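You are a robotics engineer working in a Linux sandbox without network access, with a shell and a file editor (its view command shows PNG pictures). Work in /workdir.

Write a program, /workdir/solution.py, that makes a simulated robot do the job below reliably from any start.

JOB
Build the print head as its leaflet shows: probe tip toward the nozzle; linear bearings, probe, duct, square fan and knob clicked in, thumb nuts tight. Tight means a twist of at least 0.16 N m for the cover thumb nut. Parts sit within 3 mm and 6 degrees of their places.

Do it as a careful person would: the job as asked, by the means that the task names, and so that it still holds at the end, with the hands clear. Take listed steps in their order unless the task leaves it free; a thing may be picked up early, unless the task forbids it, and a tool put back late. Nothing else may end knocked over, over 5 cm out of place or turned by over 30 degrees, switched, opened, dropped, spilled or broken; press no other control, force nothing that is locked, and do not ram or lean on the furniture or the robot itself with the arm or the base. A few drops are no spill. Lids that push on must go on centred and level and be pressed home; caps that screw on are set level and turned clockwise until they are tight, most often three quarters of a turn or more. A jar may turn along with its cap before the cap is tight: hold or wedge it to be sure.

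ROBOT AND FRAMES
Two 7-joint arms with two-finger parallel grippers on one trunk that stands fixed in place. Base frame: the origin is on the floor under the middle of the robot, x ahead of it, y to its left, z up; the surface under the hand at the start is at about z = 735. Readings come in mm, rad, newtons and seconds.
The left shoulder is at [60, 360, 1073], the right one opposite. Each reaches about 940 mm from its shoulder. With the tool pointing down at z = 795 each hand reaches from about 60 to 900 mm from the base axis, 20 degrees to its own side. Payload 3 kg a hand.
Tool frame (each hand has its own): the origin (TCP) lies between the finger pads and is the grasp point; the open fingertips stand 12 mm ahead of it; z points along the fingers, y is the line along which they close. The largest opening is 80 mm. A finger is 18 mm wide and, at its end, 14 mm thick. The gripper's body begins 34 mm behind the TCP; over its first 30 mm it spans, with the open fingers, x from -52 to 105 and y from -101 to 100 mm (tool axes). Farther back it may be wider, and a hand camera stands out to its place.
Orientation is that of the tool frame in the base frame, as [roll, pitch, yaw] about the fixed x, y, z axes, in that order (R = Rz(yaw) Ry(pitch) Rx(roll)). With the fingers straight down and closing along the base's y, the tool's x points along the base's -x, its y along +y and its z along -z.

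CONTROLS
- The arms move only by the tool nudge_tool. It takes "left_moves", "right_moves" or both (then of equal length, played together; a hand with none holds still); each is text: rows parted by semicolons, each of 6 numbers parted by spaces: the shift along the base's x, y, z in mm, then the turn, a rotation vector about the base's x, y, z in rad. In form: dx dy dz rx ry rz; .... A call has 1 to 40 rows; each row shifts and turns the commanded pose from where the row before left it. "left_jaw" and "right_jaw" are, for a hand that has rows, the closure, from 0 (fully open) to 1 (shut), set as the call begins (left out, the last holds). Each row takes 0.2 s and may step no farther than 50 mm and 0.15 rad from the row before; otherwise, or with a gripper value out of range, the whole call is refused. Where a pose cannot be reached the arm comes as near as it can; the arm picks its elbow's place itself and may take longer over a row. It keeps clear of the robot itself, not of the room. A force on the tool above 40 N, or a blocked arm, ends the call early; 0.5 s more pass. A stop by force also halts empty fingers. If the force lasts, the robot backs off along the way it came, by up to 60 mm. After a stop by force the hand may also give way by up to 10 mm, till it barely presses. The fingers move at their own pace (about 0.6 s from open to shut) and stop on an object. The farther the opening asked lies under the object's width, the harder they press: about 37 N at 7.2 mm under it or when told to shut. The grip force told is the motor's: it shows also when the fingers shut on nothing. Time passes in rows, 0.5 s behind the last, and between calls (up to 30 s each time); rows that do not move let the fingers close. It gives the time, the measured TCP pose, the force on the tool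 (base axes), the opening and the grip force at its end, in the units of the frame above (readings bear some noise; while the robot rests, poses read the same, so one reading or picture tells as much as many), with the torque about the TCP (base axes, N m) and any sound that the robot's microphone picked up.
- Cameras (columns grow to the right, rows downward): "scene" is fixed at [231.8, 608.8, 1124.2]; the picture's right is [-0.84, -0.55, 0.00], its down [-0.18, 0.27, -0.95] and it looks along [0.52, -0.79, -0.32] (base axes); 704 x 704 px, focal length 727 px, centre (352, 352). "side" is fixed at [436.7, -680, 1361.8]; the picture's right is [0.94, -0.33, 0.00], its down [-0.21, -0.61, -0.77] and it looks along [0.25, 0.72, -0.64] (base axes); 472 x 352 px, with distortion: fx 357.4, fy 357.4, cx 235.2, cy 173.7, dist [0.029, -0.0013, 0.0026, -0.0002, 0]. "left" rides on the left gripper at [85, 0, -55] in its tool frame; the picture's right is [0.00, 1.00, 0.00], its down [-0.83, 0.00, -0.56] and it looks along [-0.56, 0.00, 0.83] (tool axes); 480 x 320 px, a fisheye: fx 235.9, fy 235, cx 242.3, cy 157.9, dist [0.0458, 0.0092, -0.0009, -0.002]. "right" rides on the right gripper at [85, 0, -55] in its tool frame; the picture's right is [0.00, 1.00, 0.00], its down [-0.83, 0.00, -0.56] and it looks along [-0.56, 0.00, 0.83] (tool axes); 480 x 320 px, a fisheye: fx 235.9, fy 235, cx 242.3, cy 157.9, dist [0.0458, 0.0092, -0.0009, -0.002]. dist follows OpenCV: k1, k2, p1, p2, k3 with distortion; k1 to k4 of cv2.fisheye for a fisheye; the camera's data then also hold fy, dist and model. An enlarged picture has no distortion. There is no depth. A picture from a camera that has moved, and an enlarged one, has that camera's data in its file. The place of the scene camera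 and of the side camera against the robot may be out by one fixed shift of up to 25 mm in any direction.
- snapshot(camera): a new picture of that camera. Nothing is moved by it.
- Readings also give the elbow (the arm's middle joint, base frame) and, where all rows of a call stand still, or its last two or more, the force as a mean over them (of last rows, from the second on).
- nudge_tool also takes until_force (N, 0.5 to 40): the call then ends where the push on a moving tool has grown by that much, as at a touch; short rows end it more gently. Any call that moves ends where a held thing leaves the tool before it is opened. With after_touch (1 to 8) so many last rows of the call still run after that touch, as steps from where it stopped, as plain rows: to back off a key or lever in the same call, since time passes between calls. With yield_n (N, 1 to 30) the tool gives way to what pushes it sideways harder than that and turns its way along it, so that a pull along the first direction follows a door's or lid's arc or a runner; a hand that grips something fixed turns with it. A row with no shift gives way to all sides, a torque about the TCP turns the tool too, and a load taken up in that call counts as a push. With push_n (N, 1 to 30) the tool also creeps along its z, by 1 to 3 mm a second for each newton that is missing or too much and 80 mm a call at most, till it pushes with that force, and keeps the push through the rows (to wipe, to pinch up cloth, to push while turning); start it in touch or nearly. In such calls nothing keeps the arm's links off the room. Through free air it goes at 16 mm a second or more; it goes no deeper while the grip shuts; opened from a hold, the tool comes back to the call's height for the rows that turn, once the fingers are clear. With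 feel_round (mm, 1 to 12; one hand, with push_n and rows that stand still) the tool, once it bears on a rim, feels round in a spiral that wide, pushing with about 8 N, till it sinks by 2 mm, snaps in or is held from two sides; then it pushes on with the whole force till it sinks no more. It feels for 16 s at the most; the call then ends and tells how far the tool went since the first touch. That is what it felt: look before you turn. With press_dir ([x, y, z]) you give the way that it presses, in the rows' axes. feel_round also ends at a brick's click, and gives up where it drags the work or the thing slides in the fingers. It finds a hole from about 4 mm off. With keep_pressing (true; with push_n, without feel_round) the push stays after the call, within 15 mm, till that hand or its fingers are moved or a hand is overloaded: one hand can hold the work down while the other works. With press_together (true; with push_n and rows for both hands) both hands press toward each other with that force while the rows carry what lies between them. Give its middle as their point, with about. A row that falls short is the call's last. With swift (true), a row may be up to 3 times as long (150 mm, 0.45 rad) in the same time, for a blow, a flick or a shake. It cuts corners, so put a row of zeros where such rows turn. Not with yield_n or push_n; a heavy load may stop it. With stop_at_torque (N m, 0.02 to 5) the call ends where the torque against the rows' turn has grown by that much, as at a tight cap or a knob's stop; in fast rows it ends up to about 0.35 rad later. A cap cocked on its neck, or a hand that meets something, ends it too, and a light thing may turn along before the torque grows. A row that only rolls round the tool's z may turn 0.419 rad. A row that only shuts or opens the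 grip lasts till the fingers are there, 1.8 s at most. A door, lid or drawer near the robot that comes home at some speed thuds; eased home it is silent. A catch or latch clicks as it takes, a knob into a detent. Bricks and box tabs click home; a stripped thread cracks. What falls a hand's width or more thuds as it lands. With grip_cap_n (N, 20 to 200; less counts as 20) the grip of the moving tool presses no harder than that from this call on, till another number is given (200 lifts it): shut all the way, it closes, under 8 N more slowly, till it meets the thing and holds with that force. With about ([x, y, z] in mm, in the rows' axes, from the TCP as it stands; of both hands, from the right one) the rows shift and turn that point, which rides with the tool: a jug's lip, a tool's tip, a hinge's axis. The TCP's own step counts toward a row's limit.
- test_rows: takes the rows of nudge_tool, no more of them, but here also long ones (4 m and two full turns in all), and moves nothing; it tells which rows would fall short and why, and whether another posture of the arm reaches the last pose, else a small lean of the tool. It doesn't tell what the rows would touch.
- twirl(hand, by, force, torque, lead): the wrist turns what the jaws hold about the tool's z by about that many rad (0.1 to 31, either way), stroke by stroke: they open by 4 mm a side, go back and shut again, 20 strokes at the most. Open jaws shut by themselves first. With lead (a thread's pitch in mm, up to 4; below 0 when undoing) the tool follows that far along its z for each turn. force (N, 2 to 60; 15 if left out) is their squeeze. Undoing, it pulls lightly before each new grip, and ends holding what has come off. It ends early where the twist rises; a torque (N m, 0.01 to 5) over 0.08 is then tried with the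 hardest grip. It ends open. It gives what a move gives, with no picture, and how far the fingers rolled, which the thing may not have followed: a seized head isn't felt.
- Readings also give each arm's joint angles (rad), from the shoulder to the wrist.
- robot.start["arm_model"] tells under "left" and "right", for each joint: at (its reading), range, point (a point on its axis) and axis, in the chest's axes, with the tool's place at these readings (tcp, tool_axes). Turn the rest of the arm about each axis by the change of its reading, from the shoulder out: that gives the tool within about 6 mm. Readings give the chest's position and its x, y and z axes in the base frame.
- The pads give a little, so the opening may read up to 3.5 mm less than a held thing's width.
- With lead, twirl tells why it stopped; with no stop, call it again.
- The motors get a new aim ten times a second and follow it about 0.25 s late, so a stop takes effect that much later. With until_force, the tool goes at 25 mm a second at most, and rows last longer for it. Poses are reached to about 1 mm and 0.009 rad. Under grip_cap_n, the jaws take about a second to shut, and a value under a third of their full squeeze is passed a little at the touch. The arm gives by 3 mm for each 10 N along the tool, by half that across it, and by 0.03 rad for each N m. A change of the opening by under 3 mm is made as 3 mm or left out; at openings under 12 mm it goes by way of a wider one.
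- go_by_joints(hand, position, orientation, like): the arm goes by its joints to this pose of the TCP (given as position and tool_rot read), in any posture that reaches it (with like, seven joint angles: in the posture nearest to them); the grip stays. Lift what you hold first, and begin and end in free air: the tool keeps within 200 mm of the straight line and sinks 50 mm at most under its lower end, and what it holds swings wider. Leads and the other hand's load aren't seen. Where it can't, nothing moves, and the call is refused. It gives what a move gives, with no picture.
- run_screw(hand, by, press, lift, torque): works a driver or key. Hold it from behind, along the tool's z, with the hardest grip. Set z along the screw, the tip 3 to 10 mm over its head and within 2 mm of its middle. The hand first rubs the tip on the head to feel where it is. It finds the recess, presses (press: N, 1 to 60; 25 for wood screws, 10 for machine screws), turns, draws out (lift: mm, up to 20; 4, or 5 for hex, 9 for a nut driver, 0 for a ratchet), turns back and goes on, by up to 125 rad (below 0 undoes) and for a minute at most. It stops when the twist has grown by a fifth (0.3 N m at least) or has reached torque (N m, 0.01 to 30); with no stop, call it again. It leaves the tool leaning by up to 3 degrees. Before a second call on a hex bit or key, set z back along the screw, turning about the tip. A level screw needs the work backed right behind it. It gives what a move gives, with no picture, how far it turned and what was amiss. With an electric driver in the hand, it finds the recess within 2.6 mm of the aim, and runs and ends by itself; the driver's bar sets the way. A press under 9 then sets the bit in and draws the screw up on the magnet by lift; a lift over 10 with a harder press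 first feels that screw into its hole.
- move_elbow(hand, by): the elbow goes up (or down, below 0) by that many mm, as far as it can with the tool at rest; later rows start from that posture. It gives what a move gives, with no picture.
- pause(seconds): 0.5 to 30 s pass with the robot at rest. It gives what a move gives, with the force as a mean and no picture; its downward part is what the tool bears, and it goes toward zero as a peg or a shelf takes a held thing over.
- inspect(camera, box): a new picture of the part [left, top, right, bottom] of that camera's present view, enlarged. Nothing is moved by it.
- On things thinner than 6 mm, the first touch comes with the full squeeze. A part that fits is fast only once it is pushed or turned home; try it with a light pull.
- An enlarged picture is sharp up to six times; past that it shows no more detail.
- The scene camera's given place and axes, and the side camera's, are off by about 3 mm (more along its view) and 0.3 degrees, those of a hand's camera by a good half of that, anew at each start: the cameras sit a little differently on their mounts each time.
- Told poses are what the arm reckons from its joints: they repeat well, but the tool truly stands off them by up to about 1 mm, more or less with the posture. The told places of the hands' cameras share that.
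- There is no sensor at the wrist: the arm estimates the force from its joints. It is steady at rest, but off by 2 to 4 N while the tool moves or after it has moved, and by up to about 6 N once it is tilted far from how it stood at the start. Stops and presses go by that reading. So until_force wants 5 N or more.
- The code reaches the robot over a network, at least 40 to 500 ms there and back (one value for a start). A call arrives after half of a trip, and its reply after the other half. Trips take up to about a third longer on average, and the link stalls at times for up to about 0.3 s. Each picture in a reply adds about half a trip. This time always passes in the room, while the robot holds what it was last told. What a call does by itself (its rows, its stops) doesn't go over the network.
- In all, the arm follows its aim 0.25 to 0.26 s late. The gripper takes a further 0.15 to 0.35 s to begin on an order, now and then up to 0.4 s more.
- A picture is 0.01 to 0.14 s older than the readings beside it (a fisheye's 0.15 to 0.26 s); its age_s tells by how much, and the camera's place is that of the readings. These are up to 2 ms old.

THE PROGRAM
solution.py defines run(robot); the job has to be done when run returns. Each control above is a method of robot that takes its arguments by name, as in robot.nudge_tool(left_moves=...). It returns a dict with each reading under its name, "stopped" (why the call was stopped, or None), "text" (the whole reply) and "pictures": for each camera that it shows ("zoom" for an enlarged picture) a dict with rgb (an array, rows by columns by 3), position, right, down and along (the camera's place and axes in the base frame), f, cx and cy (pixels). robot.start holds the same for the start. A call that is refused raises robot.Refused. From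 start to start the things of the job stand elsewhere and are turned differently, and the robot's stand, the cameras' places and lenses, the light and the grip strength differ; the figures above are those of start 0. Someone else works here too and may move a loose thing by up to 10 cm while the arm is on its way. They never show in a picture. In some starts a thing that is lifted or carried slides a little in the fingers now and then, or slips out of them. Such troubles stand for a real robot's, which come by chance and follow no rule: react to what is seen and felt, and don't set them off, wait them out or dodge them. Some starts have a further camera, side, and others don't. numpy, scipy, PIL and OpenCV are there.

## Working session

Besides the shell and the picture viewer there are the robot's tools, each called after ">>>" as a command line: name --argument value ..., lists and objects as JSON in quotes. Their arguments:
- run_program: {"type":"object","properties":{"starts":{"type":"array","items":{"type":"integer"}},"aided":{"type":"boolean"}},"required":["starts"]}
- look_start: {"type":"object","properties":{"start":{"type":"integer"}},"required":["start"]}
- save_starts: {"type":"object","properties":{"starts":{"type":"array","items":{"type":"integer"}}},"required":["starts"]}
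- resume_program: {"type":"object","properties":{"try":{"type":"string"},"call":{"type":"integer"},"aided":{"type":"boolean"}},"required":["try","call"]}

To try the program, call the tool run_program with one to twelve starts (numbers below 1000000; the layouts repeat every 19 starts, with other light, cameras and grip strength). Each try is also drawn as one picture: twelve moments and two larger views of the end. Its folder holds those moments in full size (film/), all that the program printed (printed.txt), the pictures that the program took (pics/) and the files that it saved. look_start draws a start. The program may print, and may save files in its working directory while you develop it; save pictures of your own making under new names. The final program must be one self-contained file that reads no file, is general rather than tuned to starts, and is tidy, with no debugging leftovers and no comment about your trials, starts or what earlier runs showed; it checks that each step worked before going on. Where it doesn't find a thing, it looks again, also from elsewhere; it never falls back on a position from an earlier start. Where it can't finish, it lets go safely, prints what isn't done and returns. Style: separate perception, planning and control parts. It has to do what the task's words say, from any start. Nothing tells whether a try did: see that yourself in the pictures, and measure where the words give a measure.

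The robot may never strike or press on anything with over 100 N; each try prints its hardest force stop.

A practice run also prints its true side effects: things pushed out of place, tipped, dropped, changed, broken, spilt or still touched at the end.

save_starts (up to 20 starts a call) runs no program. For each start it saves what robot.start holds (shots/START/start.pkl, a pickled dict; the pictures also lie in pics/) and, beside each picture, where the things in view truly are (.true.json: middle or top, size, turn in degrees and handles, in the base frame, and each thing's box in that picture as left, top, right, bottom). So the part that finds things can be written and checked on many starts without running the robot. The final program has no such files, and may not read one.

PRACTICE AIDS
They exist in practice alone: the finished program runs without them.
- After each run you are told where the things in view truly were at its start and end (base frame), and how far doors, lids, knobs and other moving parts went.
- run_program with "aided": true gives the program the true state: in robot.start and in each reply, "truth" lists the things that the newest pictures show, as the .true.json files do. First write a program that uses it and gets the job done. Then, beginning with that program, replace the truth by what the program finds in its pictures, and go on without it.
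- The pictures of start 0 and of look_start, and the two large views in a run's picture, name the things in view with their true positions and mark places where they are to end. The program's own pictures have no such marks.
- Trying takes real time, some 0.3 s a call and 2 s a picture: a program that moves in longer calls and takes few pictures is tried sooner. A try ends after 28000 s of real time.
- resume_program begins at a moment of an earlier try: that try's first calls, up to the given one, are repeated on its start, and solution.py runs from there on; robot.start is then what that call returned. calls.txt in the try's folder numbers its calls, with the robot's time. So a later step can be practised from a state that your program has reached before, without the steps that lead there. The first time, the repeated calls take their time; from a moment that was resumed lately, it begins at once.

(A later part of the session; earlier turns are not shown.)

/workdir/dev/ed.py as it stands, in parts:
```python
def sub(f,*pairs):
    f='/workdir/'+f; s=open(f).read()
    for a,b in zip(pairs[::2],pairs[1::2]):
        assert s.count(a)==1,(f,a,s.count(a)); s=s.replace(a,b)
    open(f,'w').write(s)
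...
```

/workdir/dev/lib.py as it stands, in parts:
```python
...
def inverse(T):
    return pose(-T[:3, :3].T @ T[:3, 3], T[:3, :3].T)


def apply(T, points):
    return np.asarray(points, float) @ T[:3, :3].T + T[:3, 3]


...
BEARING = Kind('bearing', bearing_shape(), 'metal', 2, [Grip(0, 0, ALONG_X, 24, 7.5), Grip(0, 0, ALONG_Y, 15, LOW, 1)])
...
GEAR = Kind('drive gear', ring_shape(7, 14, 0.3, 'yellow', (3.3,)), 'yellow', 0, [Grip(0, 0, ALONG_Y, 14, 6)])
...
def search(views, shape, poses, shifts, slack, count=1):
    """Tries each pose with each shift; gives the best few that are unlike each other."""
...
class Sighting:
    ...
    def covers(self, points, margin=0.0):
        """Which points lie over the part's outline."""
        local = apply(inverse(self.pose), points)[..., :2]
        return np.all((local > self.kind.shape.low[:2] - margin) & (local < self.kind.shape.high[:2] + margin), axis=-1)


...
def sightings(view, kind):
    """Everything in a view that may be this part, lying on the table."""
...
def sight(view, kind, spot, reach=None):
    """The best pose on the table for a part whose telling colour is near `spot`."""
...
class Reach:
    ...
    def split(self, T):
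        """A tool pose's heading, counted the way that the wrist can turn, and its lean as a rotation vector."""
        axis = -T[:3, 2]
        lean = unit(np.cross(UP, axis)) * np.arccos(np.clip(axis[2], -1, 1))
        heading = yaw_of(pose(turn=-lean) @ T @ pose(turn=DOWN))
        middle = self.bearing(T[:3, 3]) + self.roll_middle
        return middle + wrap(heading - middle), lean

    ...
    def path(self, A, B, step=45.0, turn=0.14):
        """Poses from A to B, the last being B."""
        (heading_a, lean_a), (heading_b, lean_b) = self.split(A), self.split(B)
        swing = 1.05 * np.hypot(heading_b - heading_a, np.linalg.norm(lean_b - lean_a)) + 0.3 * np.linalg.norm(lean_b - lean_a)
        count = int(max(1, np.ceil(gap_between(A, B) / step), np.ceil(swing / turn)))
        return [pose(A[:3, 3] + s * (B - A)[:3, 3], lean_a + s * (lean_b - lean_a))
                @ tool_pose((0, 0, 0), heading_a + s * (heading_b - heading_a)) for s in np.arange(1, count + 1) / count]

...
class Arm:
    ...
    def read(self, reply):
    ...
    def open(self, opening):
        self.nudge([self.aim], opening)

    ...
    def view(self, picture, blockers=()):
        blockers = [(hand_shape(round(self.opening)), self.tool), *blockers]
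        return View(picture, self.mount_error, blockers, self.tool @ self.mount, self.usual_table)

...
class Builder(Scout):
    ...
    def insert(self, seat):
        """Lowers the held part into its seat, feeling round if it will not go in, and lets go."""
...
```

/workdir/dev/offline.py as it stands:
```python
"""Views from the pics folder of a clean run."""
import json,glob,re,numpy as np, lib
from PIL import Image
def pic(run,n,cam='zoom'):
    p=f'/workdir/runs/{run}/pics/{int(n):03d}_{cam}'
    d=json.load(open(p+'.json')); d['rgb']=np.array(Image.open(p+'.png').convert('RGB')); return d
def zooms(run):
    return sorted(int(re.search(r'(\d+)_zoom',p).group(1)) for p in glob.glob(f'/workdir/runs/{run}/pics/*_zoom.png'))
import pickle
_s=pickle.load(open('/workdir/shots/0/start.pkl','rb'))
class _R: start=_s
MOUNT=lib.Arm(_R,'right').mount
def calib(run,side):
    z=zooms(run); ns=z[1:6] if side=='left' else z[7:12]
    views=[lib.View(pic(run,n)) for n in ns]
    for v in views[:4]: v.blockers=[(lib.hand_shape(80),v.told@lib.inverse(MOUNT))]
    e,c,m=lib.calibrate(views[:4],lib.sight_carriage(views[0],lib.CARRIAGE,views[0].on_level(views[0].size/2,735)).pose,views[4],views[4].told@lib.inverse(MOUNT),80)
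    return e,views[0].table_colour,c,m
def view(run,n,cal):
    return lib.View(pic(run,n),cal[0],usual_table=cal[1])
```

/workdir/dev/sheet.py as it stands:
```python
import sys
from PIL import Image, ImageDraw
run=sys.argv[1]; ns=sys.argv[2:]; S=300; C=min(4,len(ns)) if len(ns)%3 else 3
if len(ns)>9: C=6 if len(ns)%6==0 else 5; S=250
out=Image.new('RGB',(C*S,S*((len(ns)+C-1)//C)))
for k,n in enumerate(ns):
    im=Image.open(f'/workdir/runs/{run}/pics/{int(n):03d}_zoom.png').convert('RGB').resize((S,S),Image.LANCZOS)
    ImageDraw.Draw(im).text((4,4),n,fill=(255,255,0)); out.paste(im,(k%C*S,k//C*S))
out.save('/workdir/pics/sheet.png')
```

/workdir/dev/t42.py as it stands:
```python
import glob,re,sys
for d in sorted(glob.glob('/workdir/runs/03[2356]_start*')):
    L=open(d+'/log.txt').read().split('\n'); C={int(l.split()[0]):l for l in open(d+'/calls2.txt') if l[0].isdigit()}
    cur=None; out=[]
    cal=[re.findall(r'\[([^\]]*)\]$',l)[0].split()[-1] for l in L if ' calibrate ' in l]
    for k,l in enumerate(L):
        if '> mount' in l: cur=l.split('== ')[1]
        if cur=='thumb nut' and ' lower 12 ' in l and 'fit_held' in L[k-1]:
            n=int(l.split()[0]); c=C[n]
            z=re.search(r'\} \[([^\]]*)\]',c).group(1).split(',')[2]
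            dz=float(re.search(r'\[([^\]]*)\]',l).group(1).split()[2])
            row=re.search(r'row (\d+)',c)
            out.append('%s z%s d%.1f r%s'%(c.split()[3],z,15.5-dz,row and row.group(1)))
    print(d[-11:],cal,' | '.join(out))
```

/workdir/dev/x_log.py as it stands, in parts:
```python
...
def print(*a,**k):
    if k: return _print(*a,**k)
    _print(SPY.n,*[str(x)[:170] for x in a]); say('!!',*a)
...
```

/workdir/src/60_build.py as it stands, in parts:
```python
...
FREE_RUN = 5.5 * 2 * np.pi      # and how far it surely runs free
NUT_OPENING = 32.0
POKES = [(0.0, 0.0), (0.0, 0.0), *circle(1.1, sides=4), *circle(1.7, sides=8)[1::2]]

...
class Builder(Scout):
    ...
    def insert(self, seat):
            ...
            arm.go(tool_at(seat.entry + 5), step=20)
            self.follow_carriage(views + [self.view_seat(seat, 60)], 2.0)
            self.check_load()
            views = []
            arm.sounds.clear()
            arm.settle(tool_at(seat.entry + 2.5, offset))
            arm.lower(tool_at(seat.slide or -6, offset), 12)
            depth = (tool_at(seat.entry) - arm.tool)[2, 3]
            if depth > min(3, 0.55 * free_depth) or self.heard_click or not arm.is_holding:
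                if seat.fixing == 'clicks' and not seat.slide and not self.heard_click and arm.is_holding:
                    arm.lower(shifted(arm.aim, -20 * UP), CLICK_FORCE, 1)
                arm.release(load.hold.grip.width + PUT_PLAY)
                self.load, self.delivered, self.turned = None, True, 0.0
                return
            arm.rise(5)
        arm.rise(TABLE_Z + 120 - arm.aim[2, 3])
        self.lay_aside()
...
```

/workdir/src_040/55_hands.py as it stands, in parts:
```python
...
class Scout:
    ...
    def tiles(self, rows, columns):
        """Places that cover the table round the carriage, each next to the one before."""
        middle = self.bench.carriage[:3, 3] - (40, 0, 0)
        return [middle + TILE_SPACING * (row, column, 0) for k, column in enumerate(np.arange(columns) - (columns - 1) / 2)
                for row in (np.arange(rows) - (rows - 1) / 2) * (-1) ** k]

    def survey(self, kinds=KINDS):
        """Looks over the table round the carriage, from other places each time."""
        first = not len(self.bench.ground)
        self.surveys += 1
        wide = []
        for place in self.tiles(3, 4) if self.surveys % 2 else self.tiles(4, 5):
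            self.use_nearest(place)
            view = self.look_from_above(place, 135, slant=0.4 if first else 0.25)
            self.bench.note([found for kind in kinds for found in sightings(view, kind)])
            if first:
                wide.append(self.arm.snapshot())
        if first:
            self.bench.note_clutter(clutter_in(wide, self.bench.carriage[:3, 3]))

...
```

```bash
cd /workdir; cat > dev/t43.py <<'E'
import glob,re,sys,collections,numpy as np
D=collections.defaultdict(list)
for d in sorted(glob.glob('/workdir/runs/03[23569]_start*')):
    L=open(d+'/log.txt').read().split('\n')
    cur=None
    for k,l in enumerate(L):
        if '> mount' in l: cur=l.split('== ')[1]
        if ' lower 12 ' in l and 'fit_held' in L[k-1]:
            dz=float(re.search(r'\[([^\]]*)\]',l).group(1).split()[2])
            D[cur].append((dz,'snap' in l or 'click' in l))
sys.path.insert(0,'/workdir/dev'); import lib
for s in lib.SEATS:
    if s.kind.name not in D: continue
    v=D.pop(s.kind.name); full=s.entry-(s.slide or -6)
    dep=np.sort([full-dz for dz,c in v if not c])
    print(s.kind.name,'entry',s.entry,'n',len(v),'clicked',sum(c for _,c in v),'low',np.round(dep[dep<np.percentile(dep,30)][:22],1).tolist(),'med %.1f max %.1f'%(np.median(dep),dep.max()))
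E
python3 dev/t43.py
```

```text
probe entry 8 n 49 clicked 0 low [5.1, 5.3, 5.3, 5.4, 5.4, 5.4, 5.4, 5.5, 5.5, 5.5, 5.6, 5.6] med 5.9 max 6.8
bearing entry 6 n 104 clicked 25 low [1.7, 2.2, 2.4, 2.4, 2.8, 2.9, 4.0, 4.8, 4.8, 5.5, 5.6, 5.7, 5.7, 5.7, 5.9, 5.9, 5.9, 5.9, 5.9] med 6.3 max 7.6
duct entry 8.3 n 67 clicked 0 low [-1.3, -0.3, 0.0, 0.3, 0.5, 0.5, 0.8, 0.9, 1.0, 1.1, 1.2, 1.2, 1.2, 1.3, 1.4, 1.6, 1.7, 1.8, 5.8] med 7.1 max 8.7
blower entry 11.5 n 50 clicked 0 low [-2.2, 2.8, 2.8, 3.1, 3.2, 3.3, 3.4, 3.4, 3.4, 3.5, 3.5, 3.6, 3.6] med 3.8 max 4.8
hot end entry 3.1 n 72 clicked 0 low [-1.9, -1.8, -1.6, -1.5, -1.5, -1.4, -1.4, -1.2, -1.1, -1.1, -1.0, -0.9, -0.9, -0.9, -0.8, -0.7, -0.5, -0.4, 0.3, 0.4, 0.5, 1.1] med 2.9 max 4.8
motor entry 9 n 49 clicked 0 low [3.3, 8.2, 8.2, 8.4, 8.4, 8.5, 8.5, 8.6, 8.7, 8.7, 8.8, 8.8, 8.8, 8.8, 8.9] med 9.1 max 10.5
extruder body entry 34 n 48 clicked 0 low [32.2, 33.4, 33.5, 33.6, 33.6, 33.7, 33.8, 33.9, 33.9, 33.9, 34.0, 34.1, 34.1, 34.2] med 34.5 max 35.4
idler wheel entry 10.5 n 56 clicked 0 low [-0.5, -0.1, 0.3, 1.0, 1.4, 2.1, 2.2, 3.5, 9.0, 10.3, 10.4, 10.4, 10.4, 10.5, 10.5, 10.5, 10.6] med 10.9 max 12.0
drive gear entry 31 n 54 clicked 0 low [-0.6, -0.4, 1.2, 1.8, 2.1, 25.0, 30.1, 30.3, 30.3, 30.4, 30.4, 30.5, 30.6, 30.6, 30.7, 30.8] med 31.1 max 31.9
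cover entry 16.5 n 49 clicked 0 low [15.3, 15.3, 15.5, 15.5, 15.7, 15.7, 15.7, 15.9, 15.9, 15.9, 16.0, 16.0, 16.0, 16.1, 16.1] med 16.3 max 17.2
thumb nut entry 9.5 n 112 clicked 0 low [0.9, 0.9, 1.1, 1.2, 1.3, 1.3, 1.5, 1.6, 1.7, 1.8, 1.9, 2.0, 2.2, 2.5, 2.6, 3.2, 3.8, 3.9, 4.0, 4.0, 4.1, 4.2] med 4.9 max 6.0
knob entry 7 n 80 clicked 5 low [-0.6, -0.3, -0.3, 0.3, 0.4, 0.7, 0.8, 0.9, 1.0, 1.0, 1.0, 1.2, 1.2, 1.2, 1.3, 1.4, 1.4, 1.5, 1.5, 1.5, 1.6, 1.6] med 5.8 max 7.8
square fan entry 5 n 75 clicked 8 low [-1.1, -0.9, -0.7, -0.7, -0.5, -0.3, -0.3, -0.1, 0.0, 0.0, 0.2, 0.3, 0.6, 0.6, 0.7, 0.8, 0.9, 0.9, 0.9, 1.2] med 3.1 max 4.4
```

```bash
cd /workdir && cat runs/040_start134/printed.txt; ls runs/040_start134/pics | grep zoom.png | sed 's/_zoom.png//' | tr '\n' ' ' | cut -c1-1500
```

```text
Trying again: the bearing is not where it was seen
Trying again: no bearing was found
Trying again: no bearing was found
Trying again: no bearing was found
The print head is built.
005 007 010 012 015 016 022 026 028 031 033 034 038 042 046 051 055 059 065 070 074 078 082 085 091 095 1001 1002 1004 1005 1014 102 103 105 106 115 121 126 130 135 136 139 140 149 151 154 159 168 171 173 175 177 180 183 186 189 192 194 196 202 204 206 209 211 213 215 217 222 224 225 227 228 231 233 235 237 239 242 246 248 250 253 255 257 261 263 266 268 270 272 274 279 281 283 285 287 290 292 294 296 298 300 302 308 310 312 314 316 318 321 323 325 326 330 332 334 337 339 341 345 347 349 352 354 356 360 363 366 368 371 373 375 377 380 383 385 387 390 393 395 398 404 406 408 410 412 414 416 418 420 422 425 427 432 434 436 438 440 442 444 446 449 450 454 456 458 460 462 464 468 471 473 475 477 479 483 485 487 489 491 493 496 505 508 514 515 517 518 527 532 537 540 546 547 549 550 555 556 564 569 572 578 579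 581 582 589 592 595 600 601 603 604 612 617 620 625 626 628 629 638 640 643 648 649 651 652 661 664 667 672 673 675 676 685 691 694 699 700 702 703 711 715 718 723 724 726 727 736 740 743 748 749 751 752 765 771 778 784 790 796 802 804 810 812 814 816 818 820 822 824 827 829 831 833 835 837 843 845 851 855 858 861 866 867 869 870 882 888 895 901 907 913 919 921 927 929 931 933 935 937 939 941 943 945 947 950 952 954 960 964 969 972 977 978 980 981 988 993 996 
```

```bash
cd /workdir && sed -i "s/^    print(s.kind.name.*/    print(s.kind.name, ' '.join('%.1f:%d'%(a,b) for b,a in zip(*np.histogram(dep,np.arange(-2.5,9.1,.5))) if b))/" dev/t43.py && python3 dev/t43.py; python3 dev/sheet.py 040_start134 121 126 130 135 139 149 151 154 159 168 171 173 175 177 180 479 483 485 487 489 491 493 496 505
```

```text
probe 5.0:7 5.5:19 6.0:20 6.5:3
bearing 1.5:1 2.0:3 2.5:2 4.0:1 4.5:2 5.5:10 6.0:30 6.5:21 7.0:8 7.5:1
duct -1.5:1 -0.5:1 0.0:2 0.5:4 1.0:7 1.5:3 5.5:1 6.5:10 7.0:23 7.5:10 8.0:4 8.5:1
blower -2.5:1 2.5:2 3.0:6 3.5:21 4.0:17 4.5:3
hot end -2.0:3 -1.5:7 -1.0:6 -0.5:2 0.0:2 0.5:1 1.0:1 1.5:1 2.0:6 2.5:8 3.0:19 3.5:12 4.0:2 4.5:2
motor 3.0:1 8.0:4 8.5:19
extruder body 
idler wheel -0.5:2 0.0:1 1.0:2 2.0:2 3.5:1 8.5:1
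drive gear -1.0:1 -0.5:1 1.0:1 1.5:1 2.0:1
cover 
thumb nut 0.5:2 1.0:4 1.5:5 2.0:2 2.5:2 3.0:1 3.5:2 4.0:13 4.5:32 5.0:36 5.5:11 6.0:2
knob -1.0:1 -0.5:2 0.0:2 0.5:3 1.0:9 1.5:10 2.0:3 2.5:1 3.0:1 5.0:1 5.5:10 6.0:13 6.5:13 7.0:4 7.5:2
square fan -1.5:1 -1.0:3 -0.5:4 0.0:4 0.5:7 1.0:3 1.5:4 2.5:3 3.0:19 3.5:15 4.0:4
```

View /workdir/pics/sheet.png

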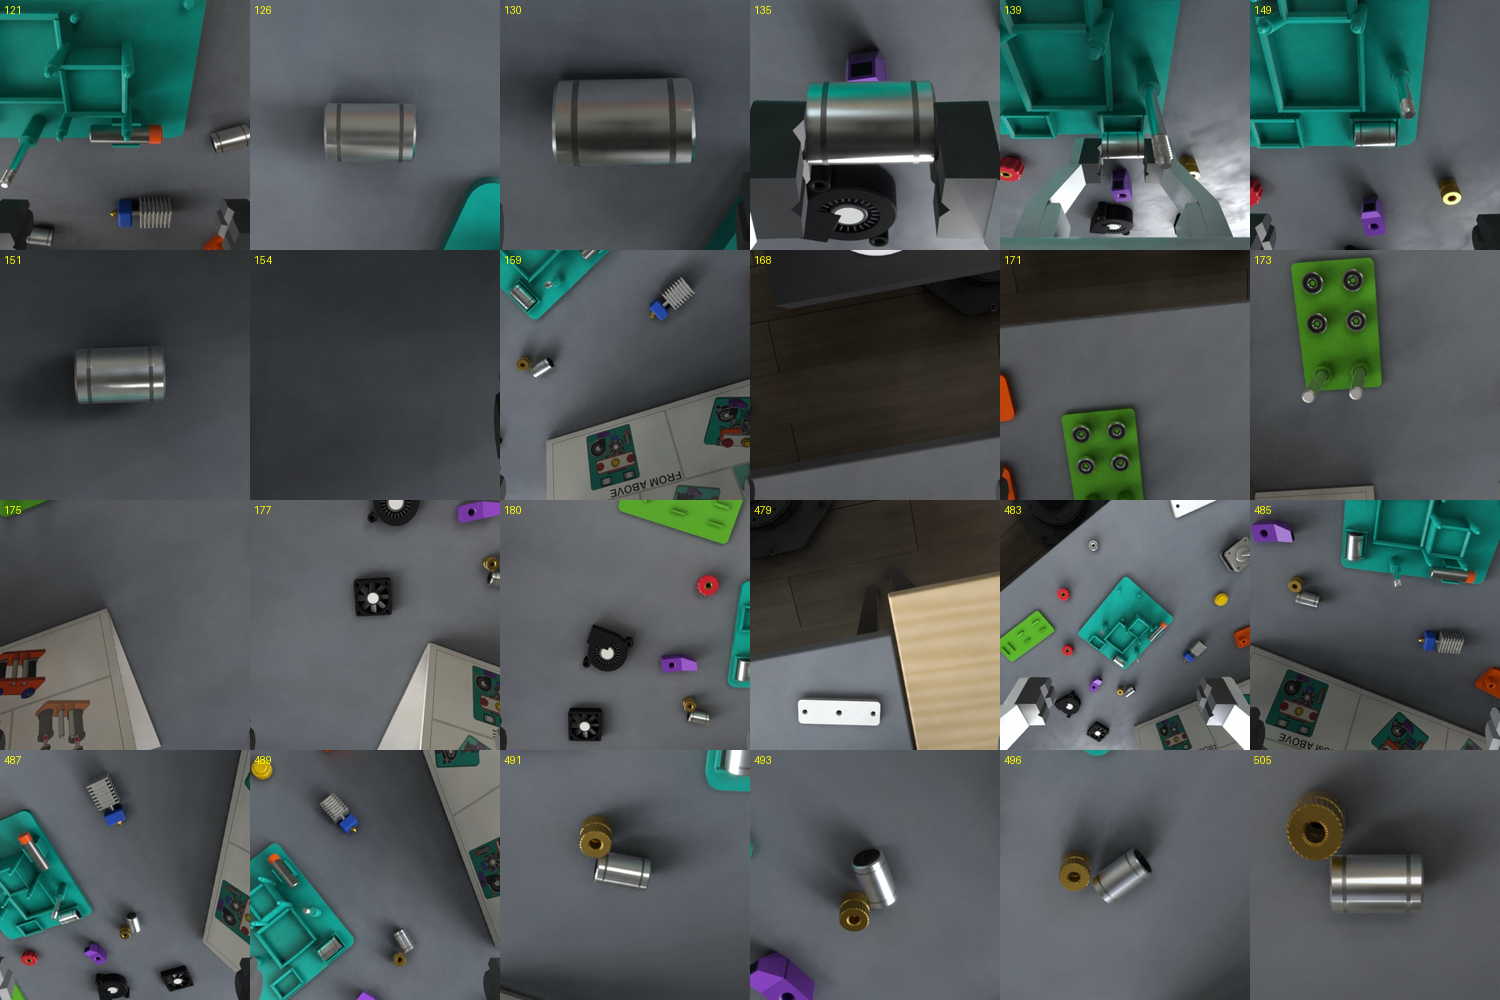

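```bash
cd /workdir/dev && cat > t44.py <<'E'
import offline as o, lib, numpy as np, cv2
from lib import *
np.set_printoptions(precision=2,suppress=True)
run='040_start134'
for side in ('left','right'):
  C=o.calib(run,side)
  for n in (159,180,183,186,189,192):
    v=o.view(run,n,C)
    b=[s for s in sightings(v,BEARING) if s.score>.3]; g=[s for s in sightings(v,GEAR) if s.score>.3]
    print(side,n,[(s.middle,round(s.score,2),round(s.trust,2)) for s in b],[(s.middle,round(s.score,2),round(s.trust,2)) for s in g],[apply(inverse(x.pose),y.middle) for x in b for y in g if np.linalg.norm(x.middle-y.middle)<30])
E
python3 t44.py; sed -n '/^def circle/,/^$/p;/^class Shape/,$p' ../src/10_geometry.py | head -120
```

```text
left 159 [(array([679.35, 103.32, 742.5 ]), np.float64(0.72), np.float64(0.79)), (array([685.68, -77.66, 742.5 ]), np.float64(0.7), np.float64(0.77)), (array([ 776.48, -110.06,  742.5 ]), np.float64(0.34), np.float64(0.41)), (array([ 809.67, -144.43,  742.5 ]), np.float64(0.31), np.float64(0.38)), (array([933.07,  75.4 , 742.5 ]), np.float64(0.39), np.float64(0.45)), (array([904.2 , -17.31, 742.5 ]), np.float64(0.47), np.float64(0.54)), (array([ 809.58, -228.22,  742.5 ]), np.float64(0.39), np.float64(0.46)), (array([ 844.36, -170.76,  742.5 ]), np.float64(0.3), np.float64(0.37))] [(array([671.14, -93.39, 742.  ]), np.float64(0.8), np.float64(1.15))] [array([-14.52,  15.74,   7.  ])]
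left 180 [(array([ 721.81, -218.42,  742.5 ]), np.float64(0.39), np.float64(0.46)), (array([681.8 , -78.24, 742.5 ]), np.float64(0.72), np.float64(0.79))] [(array([669.58, -94.24, 742.  ]), np.float64(0.74), np.float64(1.09))] [array([-10.84,  16.96,   7.  ])]
left 183 [] [] []
left 186 [] [] []
left 189 [] [] []
left 192 [(array([435.75, 191.62, 742.5 ]), np.float64(0.35), np.float64(0.42))] [] []
right 159 [(array([679.18, 102.89, 742.5 ]), np.float64(0.73), np.float64(0.8)), (array([684.96, -79.9 , 742.5 ]), np.float64(0.74), np.float64(0.81)), (array([ 776.84, -113.62,  742.5 ]), np.float64(0.33), np.float64(0.4)), (array([ 810.43, -148.06,  742.5 ]), np.float64(0.32), np.float64(0.39)), (array([935.47,  73.79, 742.5 ]), np.float64(0.37), np.float64(0.44)), (array([906.4 , -19.53, 742.5 ]), np.float64(0.48), np.float64(0.55)), (array([ 810.02, -232.7 ,  742.5 ]), np.float64(0.39), np.float64(0.46)), (array([ 845.37, -174.67,  742.5 ]), np.float64(0.32), np.float64(0.38))] [(array([670.42, -95.77, 742.  ]), np.float64(0.82), np.float64(1.17))] [array([-14.63,  15.79,   7.  ])]
right 180 [(array([ 732.49, -223.69,  742.5 ]), np.float64(0.39), np.float64(0.46)), (array([688.71, -77.08, 742.5 ]), np.float64(0.69), np.float64(0.76))] [(array([671.85, -94.39, 742.  ]), np.float64(0.75), np.float64(1.1))] [array([-15.69,  18.38,   7.  ])]
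right 183 [] [] []
right 186 [] [] []
right 189 [(array([402.72,  41.55, 742.5 ]), np.float64(0.31), np.float64(0.38))] [] []
right 192 [(array([438.03, 193.04, 742.5 ]), np.float64(0.38), np.float64(0.45))] [] []
def circle(radius, x=0.0, y=0.0, sides=32):
    a = np.arange(sides) * 2 * np.pi / sides
    radius *= 2 / (1 + np.cos(np.pi / sides))
    return np.c_[x + radius * np.cos(a), y + radius * np.sin(a)]

class Shape:
    """A rigid thing made of coloured convex solids, with lines marked on its faces.

    A metal rod has an `axis`, along which the light streaks on it unless it stands on end.
    """

    CREASE = np.cos(np.radians(35))

    def __init__(self, solids, marks=(), spacing=0.8, axis=None):
        self.solids, self.axis = solids, axis
        self.palette = sorted({colour for _, colour in solids})
        self.corners = np.concatenate([points for points, _ in solids])
        self.low, self.high = self.corners.min(0), self.corners.max(0)
        self.middle = (self.low + self.high) / 2
        self.radius = np.linalg.norm(self.corners - self.middle, axis=1).max()
        hulls = [ConvexHull(points) for points, _ in solids]
        self.planes = [np.unique(hull.equations.round(7), axis=0) for hull in hulls]
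        self.balls = [(h.points.mean(0), np.linalg.norm(h.points - h.points.mean(0), axis=1).max()) for h in hulls]
        self._sample_edges(hulls, marks, spacing)
        self._sample_faces(hulls, [colour for _, colour in solids], 2.5 * spacing)

    def _sample_edges(self, hulls, marks, spacing):
        segments = [(line, np.roll(line, -1, 0), normals, normals) for line, normals in marks]
        for hull in hulls:
            normals = hull.equations[:, :3]
            face, corner = np.nonzero(hull.neighbors > np.arange(len(normals))[:, None])
            other = hull.neighbors[face, corner]
            bent = np.sum(normals[face] * normals[other], 1) < 0.9999
            face, corner, other = face[bent], corner[bent], other[bent]
            ends = [hull.points[hull.simplices[face, (corner + k) % 3]] for k in (1, 2)]
            segments.append((*ends, normals[face], normals[other]))
        a, b, one, two = (np.concatenate(column) for column in zip(*segments))
        length = np.linalg.norm(b - a, axis=1)
        count = np.maximum(1, (length / spacing + 0.37).astype(int))
        k = np.repeat(np.arange(len(a)), count)
        share = (np.arange(len(k)) - np.repeat(np.cumsum(count) - count, count) + 0.5) / count[k]
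        points = a[k] + (b - a)[k] * share[:, None]
        bare = ~(self.contains(points + 0.2 * one[k] - 0.1 * two[k]) | self.contains(points + 0.2 * two[k] - 0.1 * one[k]))
        k = k[bare]
        self.edge_points, self.edge_tangents = points[bare], unit(b - a)[k]
        self.edge_normals = one[k], two[k]
        agreement = np.sum(one[k] * two[k], 1)
        self.edge_drawn = (agreement < self.CREASE) | (agreement > 0.99999)

    def _sample_faces(self, hulls, colours, spacing):
        triangles = np.concatenate([hull.points[hull.simplices] for hull in hulls])
        normals = np.concatenate([hull.equations[:, :3] for hull in hulls])
        colours = np.repeat(colours, [len(hull.simplices) for hull in hulls])
        sides = triangles[:, 1:] - triangles[:, :1]
        area = np.cumsum(np.linalg.norm(np.cross(sides[:, 0], sides[:, 1]), axis=1) / 2)
        k = np.searchsorted(area, np.arange(spacing ** 2 / 2, area[-1], spacing ** 2))
        shares = np.outer(np.arange(1, len(k) + 1), (0.7548777, 0.5698403)) % 1
        shares = np.where(shares.sum(1, keepdims=True) > 1, 1 - shares, shares)
        points = triangles[k, 0] + np.einsum('ni,nij->nj', shares, sides[k])
        bare = ~self.contains(points + 0.1 * normals[k])
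        self.face_points, self.face_normals, self.face_colours = points[bare], normals[k][bare], colours[k][bare]
        self.metal_share = np.mean(self.face_colours == 'metal')

    def clearance(self, points):
        """About how far each point is from the shape; below 0 inside it."""
        return np.min([(points @ planes[:, :3].T + planes[:, 3]).max(1) for planes in self.planes], axis=0)

    def contains(self, points):
        return self.clearance(points) < 0

    def stands_on_end(self, T):
        return abs(T[2, :3] @ self.axis) > 0.9

    def hides(self, points, eye, margin=-0.08):
        """Which points the shape, grown by `margin`, hides from the eye."""
        hidden = np.zeros(len(points), bool)
        rays = unit(eye - points)
        for planes, (centre, radius) in zip(self.planes, self.balls):
            offset = centre - points
            ahead = np.einsum('ij,ij->i', offset, rays)
            reach = radius + 2 * max(margin, 0)
            near = ~hidden & (ahead > -reach) & (np.einsum('ij,ij->i', offset, offset) - ahead ** 2 < reach ** 2)
            if near.any():
                rate = rays[near] @ planes[:, :3].T + 1e-12
                cut = (margin - planes[:, 3] - points[near] @ planes[:, :3].T) / rate
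                hidden[near] = np.where(rate < 0, cut, 0).max(1) < np.where(rate > 0, cut, 1e9).min(1)
        return hidden

    def visible_edges(self, eye, most=None):
        """Points on the edges that show from the eye, and the edges' directions."""
        rays = unit(eye - self.edge_points)
        one, two = (np.einsum('ij,ij->i', normals, rays) for normals in self.edge_normals)
        k = np.flatnonzero(((one > 0) != (two > 0)) | (self.edge_drawn & (np.minimum(one, two) > 0.1)))
        k = thin_out(k, most)
        k = k[~self.hides(self.edge_points[k], eye)]
        return self.edge_points[k], self.edge_tangents[k]

    def visible_faces(self, eye, most=None):
        """Points on the faces that show from the eye, by colour."""
        facing = np.einsum('ij,ij->i', self.face_normals, unit(eye - self.face_points)) > 0.3
        faces = {colour: thin_out(self.face_points[facing & (self.face_colours == colour)], most) for colour in self.palette}
        return {colour: points[~self.hides(points, eye)] for colour, points in faces.items()}


def joined(things):
    """One shape made of (shape, pose) pairs."""
    return Shape([(apply(T, points), colour) for shape, T in things for points, colour in shape.solids], spacing=1.5)


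def thin_out(items, most):
    return items if most is None or len(items) <= most else items[np.linspace(0, len(items) - 1, most).astype(int)]
```

```bash
cd /workdir && python3 dev/sheet.py 040_start134 215 217 222 224 225 227 228 231 233 235 237 239 242 246 248 250 253 255 257 261 263 266 268 270 272 274 279 281 283 285
```

```text
(no output)
```

View /workdir/pics/sheet.png

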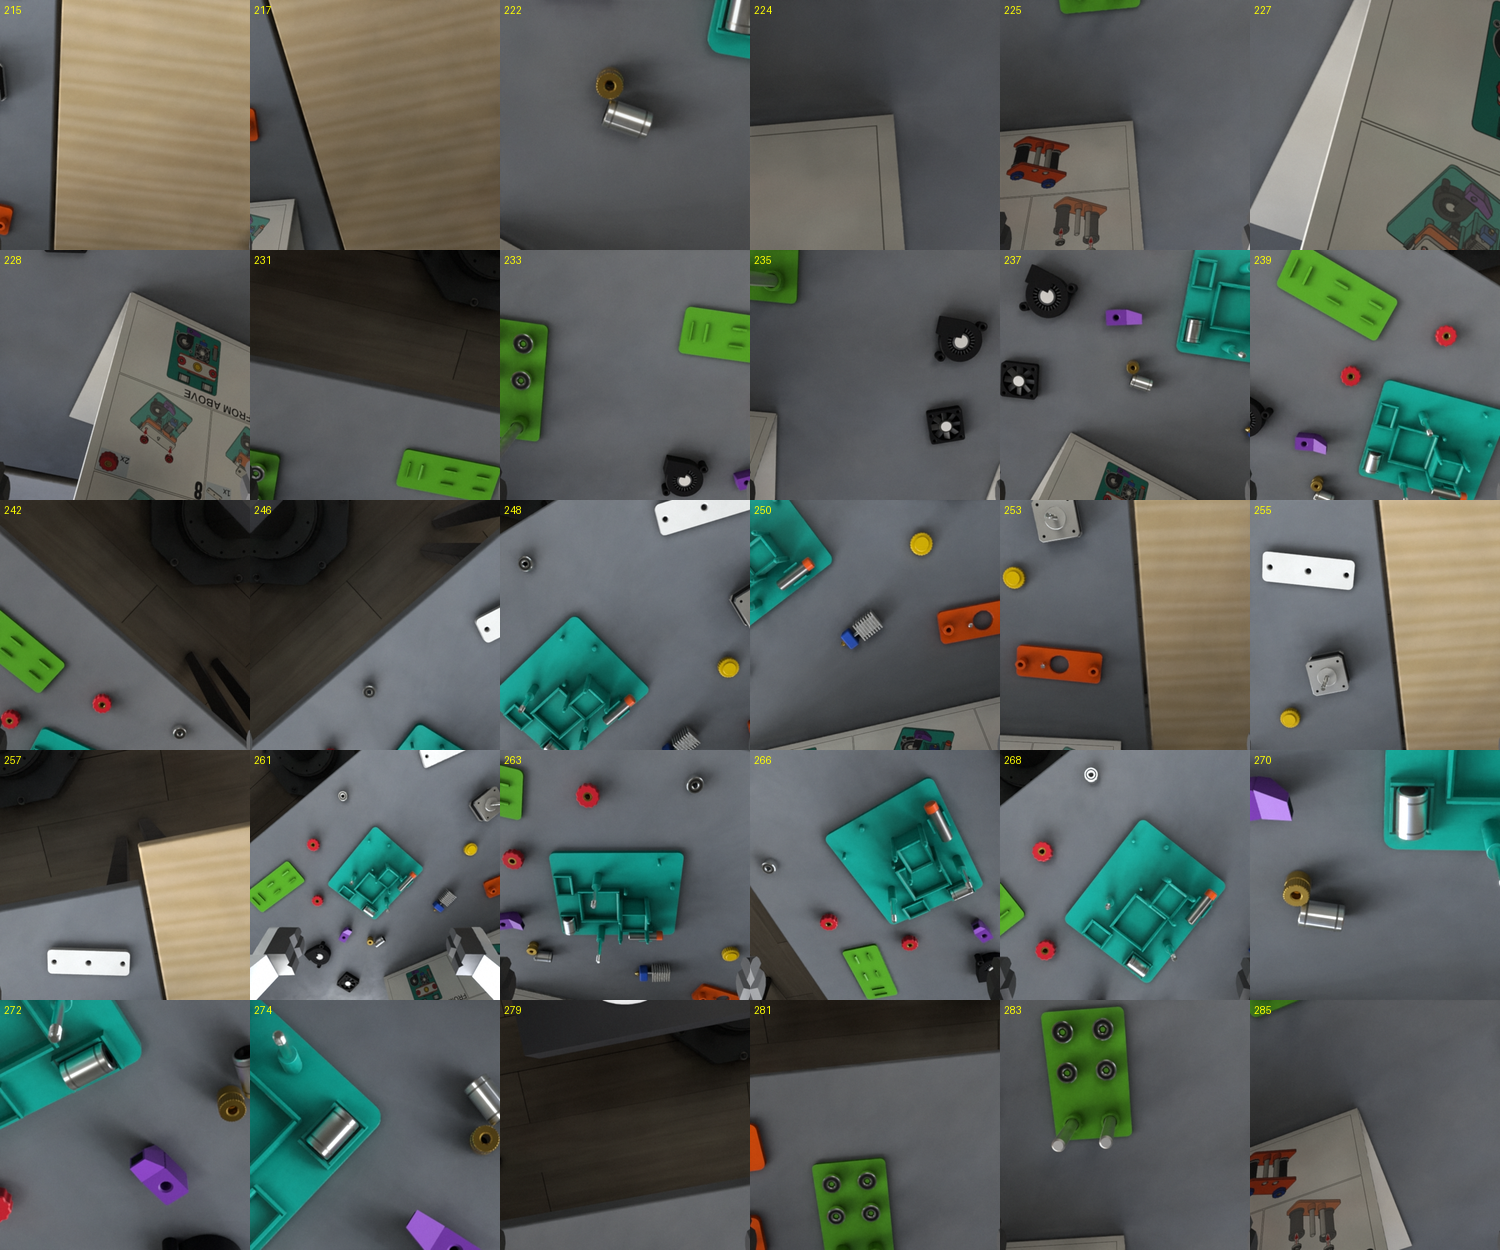

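```bash
cd /workdir/dev && cat > t45.py <<'E'
import offline as o, lib, numpy as np, cv2
from lib import *
np.set_printoptions(precision=1,suppress=True)
run='040_start134'
C=o.calib(run,'right')
v=o.view(run,222,C); b=sight(v,BEARING,np.array([685,-79,745.])); print('bearing',b.middle,round(b.score,2))
for n in (38,42,46,51,55,59,222):
    v=o.view(run,n,C)
    for s in sightings(v,GEAR):
        if s.score>.5: print(n,s.middle,round(s.score,2),b.covers(s.middle,5),s.covers(b.middle,5))
E
python3 t45.py; cat nuts3.py; python3 nuts3.py 036 | tail -40; ls ../runs/036_start89
```

```text
bearing [686.1 -76.8 742.5] 0.98
51 [675.5 -89.4 742. ] 0.86 True False
55 [676.6 -88.4 742. ] 0.86 True True
222 [672.  -92.9 742. ] 0.78 False False
import re,sys,glob,numpy as np,collections
curve=collections.defaultdict(list); rows=[]
for pat in sys.argv[1:]:
  for d in sorted(glob.glob('/workdir/runs/%s*'%pat)):
    calls={int(l.split()[0]):l for l in open(d+'/calls2.txt')}
    for l in open(d+'/log.txt'):
        w=l.replace('[',' ').replace(']',' ').split()
        if '> screw' in l: out=[]
        if 'turn_nut' in l:
            c=calls[int(w[0])]; fz=float(re.search(r'F \[.*?, .*?, (.*?)\]',c).group(1)); g=float(re.search(r' w \S+ (\S+)',c).group(1))
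            out.append([float(w[3]),float(w[4]),float(w[6]),0,fz,g])
        if 'fit_swiv' in l and abs(float(w[7]))>0.9: out[-1][3]=-np.radians(float(w[7]))
        if '< screw' in l:
            a=np.array(out); base=a[a[:,0]<37.4,1].mean(); sd=a[a[:,0]<37.4,1].std()
            k=next((i for i in range(len(a)) if a[i,3]>0.03),len(a)-5)
            for r in a[:k]:
                if r[0]>36.7: curve[round(r[0]*4-.24)/4+.06].append(r[1]-base)
            rows.append((d[-11:],base,sd,len(a)-k,a[k:,1].mean()-base,a[k:,2].mean(),a[k:,4].mean(),a[-1,5],a[-1,0]-a[:,3].sum(),np.degrees(a[:,3].sum())))
for k in sorted(curve): print('%.2f n%d %.3f +- %.3f'%(k,len(curve[k]),np.mean(curve[k]),np.std(curve[k])))
for r in sorted(rows,key=lambda r:r[5]): print('%s base %5.2f sd %.2f n%2d twist %.2f push %.1f Fz %4.1f grip %.0f net %.2f turn %.0f'%r)
a=np.array([r[1:] for r in rows]); print(np.polyfit(a[:,4],a[:,3],1),np.polyfit(a[:,4],a[:,7],1),np.corrcoef(a[:,3],a[:,7])[0,1])
36.81 n24 -0.007 +- 0.071
37.06 n24 -0.004 +- 0.067
37.31 n24 -0.013 +- 0.067
37.56 n24 0.024 +- 0.078
37.81 n24 0.086 +- 0.105
38.06 n24 0.191 +- 0.075
38.31 n25 0.257 +- 0.069
38.56 n20 0.236 +- 0.086
38.81 n9 0.251 +- 0.079
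39.06 n2 0.313 +- 0.017
036_start92 base -0.02 sd 0.05 n 1 twist 0.22 push 3.9 Fz  9.3 grip 34 net 38.85 turn 7
036_start92 base -0.06 sd 0.07 n 5 twist 0.24 push 4.1 Fz  9.3 grip 34 net 38.98 turn 0
036_start94 base -0.13 sd 0.10 n 1 twist 0.26 push 4.7 Fz  9.6 grip 30 net 38.45 turn 2
036_start98 base -0.08 sd 0.08 n 5 twist 0.31 push 4.8 Fz 12.8 grip 32 net 38.73 turn 0
036_start91 base  0.08 sd 0.08 n 6 twist 0.21 push 4.9 Fz  9.7 grip 35 net 38.77 turn 12
036_start93 base -0.03 sd 0.05 n 5 twist 0.19 push 5.0 Fz  9.4 grip 37 net 38.48 turn 0
036_start99 base -0.04 sd 0.10 n 7 twist 0.18 push 5.3 Fz  9.5 grip 37 net 38.48 turn 15
036_start96 base  0.09 sd 0.08 n 6 twist 0.22 push 5.3 Fz 11.2 grip 41 net 38.54 turn 11
36_start100 base -0.06 sd 0.05 n 5 twist 0.28 push 5.3 Fz  9.0 grip 36 net 38.73 turn 0
036_start99 base -0.00 sd 0.09 n 5 twist 0.45 push 5.4 Fz  9.0 grip 37 net 38.46 turn 1
036_start91 base  0.12 sd 0.08 n 5 twist 0.27 push 5.4 Fz 11.9 grip 35 net 38.48 turn 0
036_start94 base -0.17 sd 0.07 n13 twist 0.22 push 5.4 Fz  9.8 grip 30 net 39.37 turn 17
036_start98 base -0.02 sd 0.07 n 5 twist 0.30 push 5.6 Fz 12.2 grip 32 net 39.16 turn 0
36_start100 base -0.08 sd 0.05 n 6 twist 0.23 push 5.7 Fz  9.1 grip 35 net 38.65 turn 5
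036_start90 base  0.01 sd 0.07 n 5 twist 0.30 push 5.7 Fz 10.6 grip 29 net 38.48 turn 0
036_start96 base  0.08 sd 0.07 n12 twist 0.16 push 5.8 Fz 11.9 grip 40 net 38.59 turn 32
036_start89 base -0.06 sd 0.09 n 6 twist 0.36 push 6.0 Fz 10.1 grip 34 net 38.32 turn 9
036_start89 base -0.09 sd 0.04 n 6 twist 0.30 push 6.1 Fz  8.4 grip 34 net 38.44 turn 16
036_start95 base  0.13 sd 0.07 n 1 twist 0.24 push 6.2 Fz  8.7 grip 37 net 38.61 turn 7
036_start95 base -0.07 sd 0.05 n 1 twist 0.33 push 6.3 Fz  9.4 grip 37 net 38.59 turn 8
036_start90 base  0.01 sd 0.05 n 5 twist 0.23 push 6.5 Fz 11.6 grip 29 net 38.48 turn -0
036_start97 base  0.03 sd 0.07 n 5 twist 0.16 push 7.1 Fz 14.5 grip 35 net 38.48 turn 0
036_start93 base -0.03 sd 0.07 n 5 twist 0.33 push 7.6 Fz 14.0 grip 36 net 38.73 turn 0
036_start97 base  0.01 sd 0.06 n 5 twist 0.33 push 8.3 Fz 14.7 grip 35 net 38.48 turn 0
[0.01599866 0.17184918] [-0.0728689  39.05222045] -0.1635234653021833
calls.txt
calls2.txt
film
film.png
log.pkl
log.txt
pics
printed.txt
solution.py
```

```bash
cd /workdir/dev && python3 - <<'E'
from ed import *
sub('src/60_build.py',
"""            if depth > min(3, 0.55 * free_depth) or self.heard_click or not arm.is_holding:""",
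"""            if depth > min(NUT_SINKS if seat.fixing == 'screws' else 5, 0.55 * free_depth) or self.heard_click or not arm.is_holding:""",
"""NUT_OPENING = 32.0
""",
"""NUT_SINKS = 3.7         # how far it goes over its stud at least before the thread takes
NUT_OPENING = 32.0
""")
sub('src/55_hands.py',
'''        """Looks over the table round the carriage, from other places each time."""
        first = not len(self.bench.ground)
        self.surveys += 1
        wide = []
        for place in self.tiles(3, 4) if self.surveys % 2 else self.tiles(4, 5):
''',
'''        """Looks over the table round the carriage; every other time more widely, and forgetting what may be out of date."""
        first, afresh = not len(self.bench.ground), self.surveys % 2
        self.surveys += 1
        if afresh:
            self.bench.loose = []
        wide = []
        for place in self.tiles(4, 5) if afresh else self.tiles(3, 4):
''')
E
cd .. && dev/build.sh dev/x_log.py && python3 -c "import ast;ast.parse(open('solution.py').read())"
```

```text
(no output)
```

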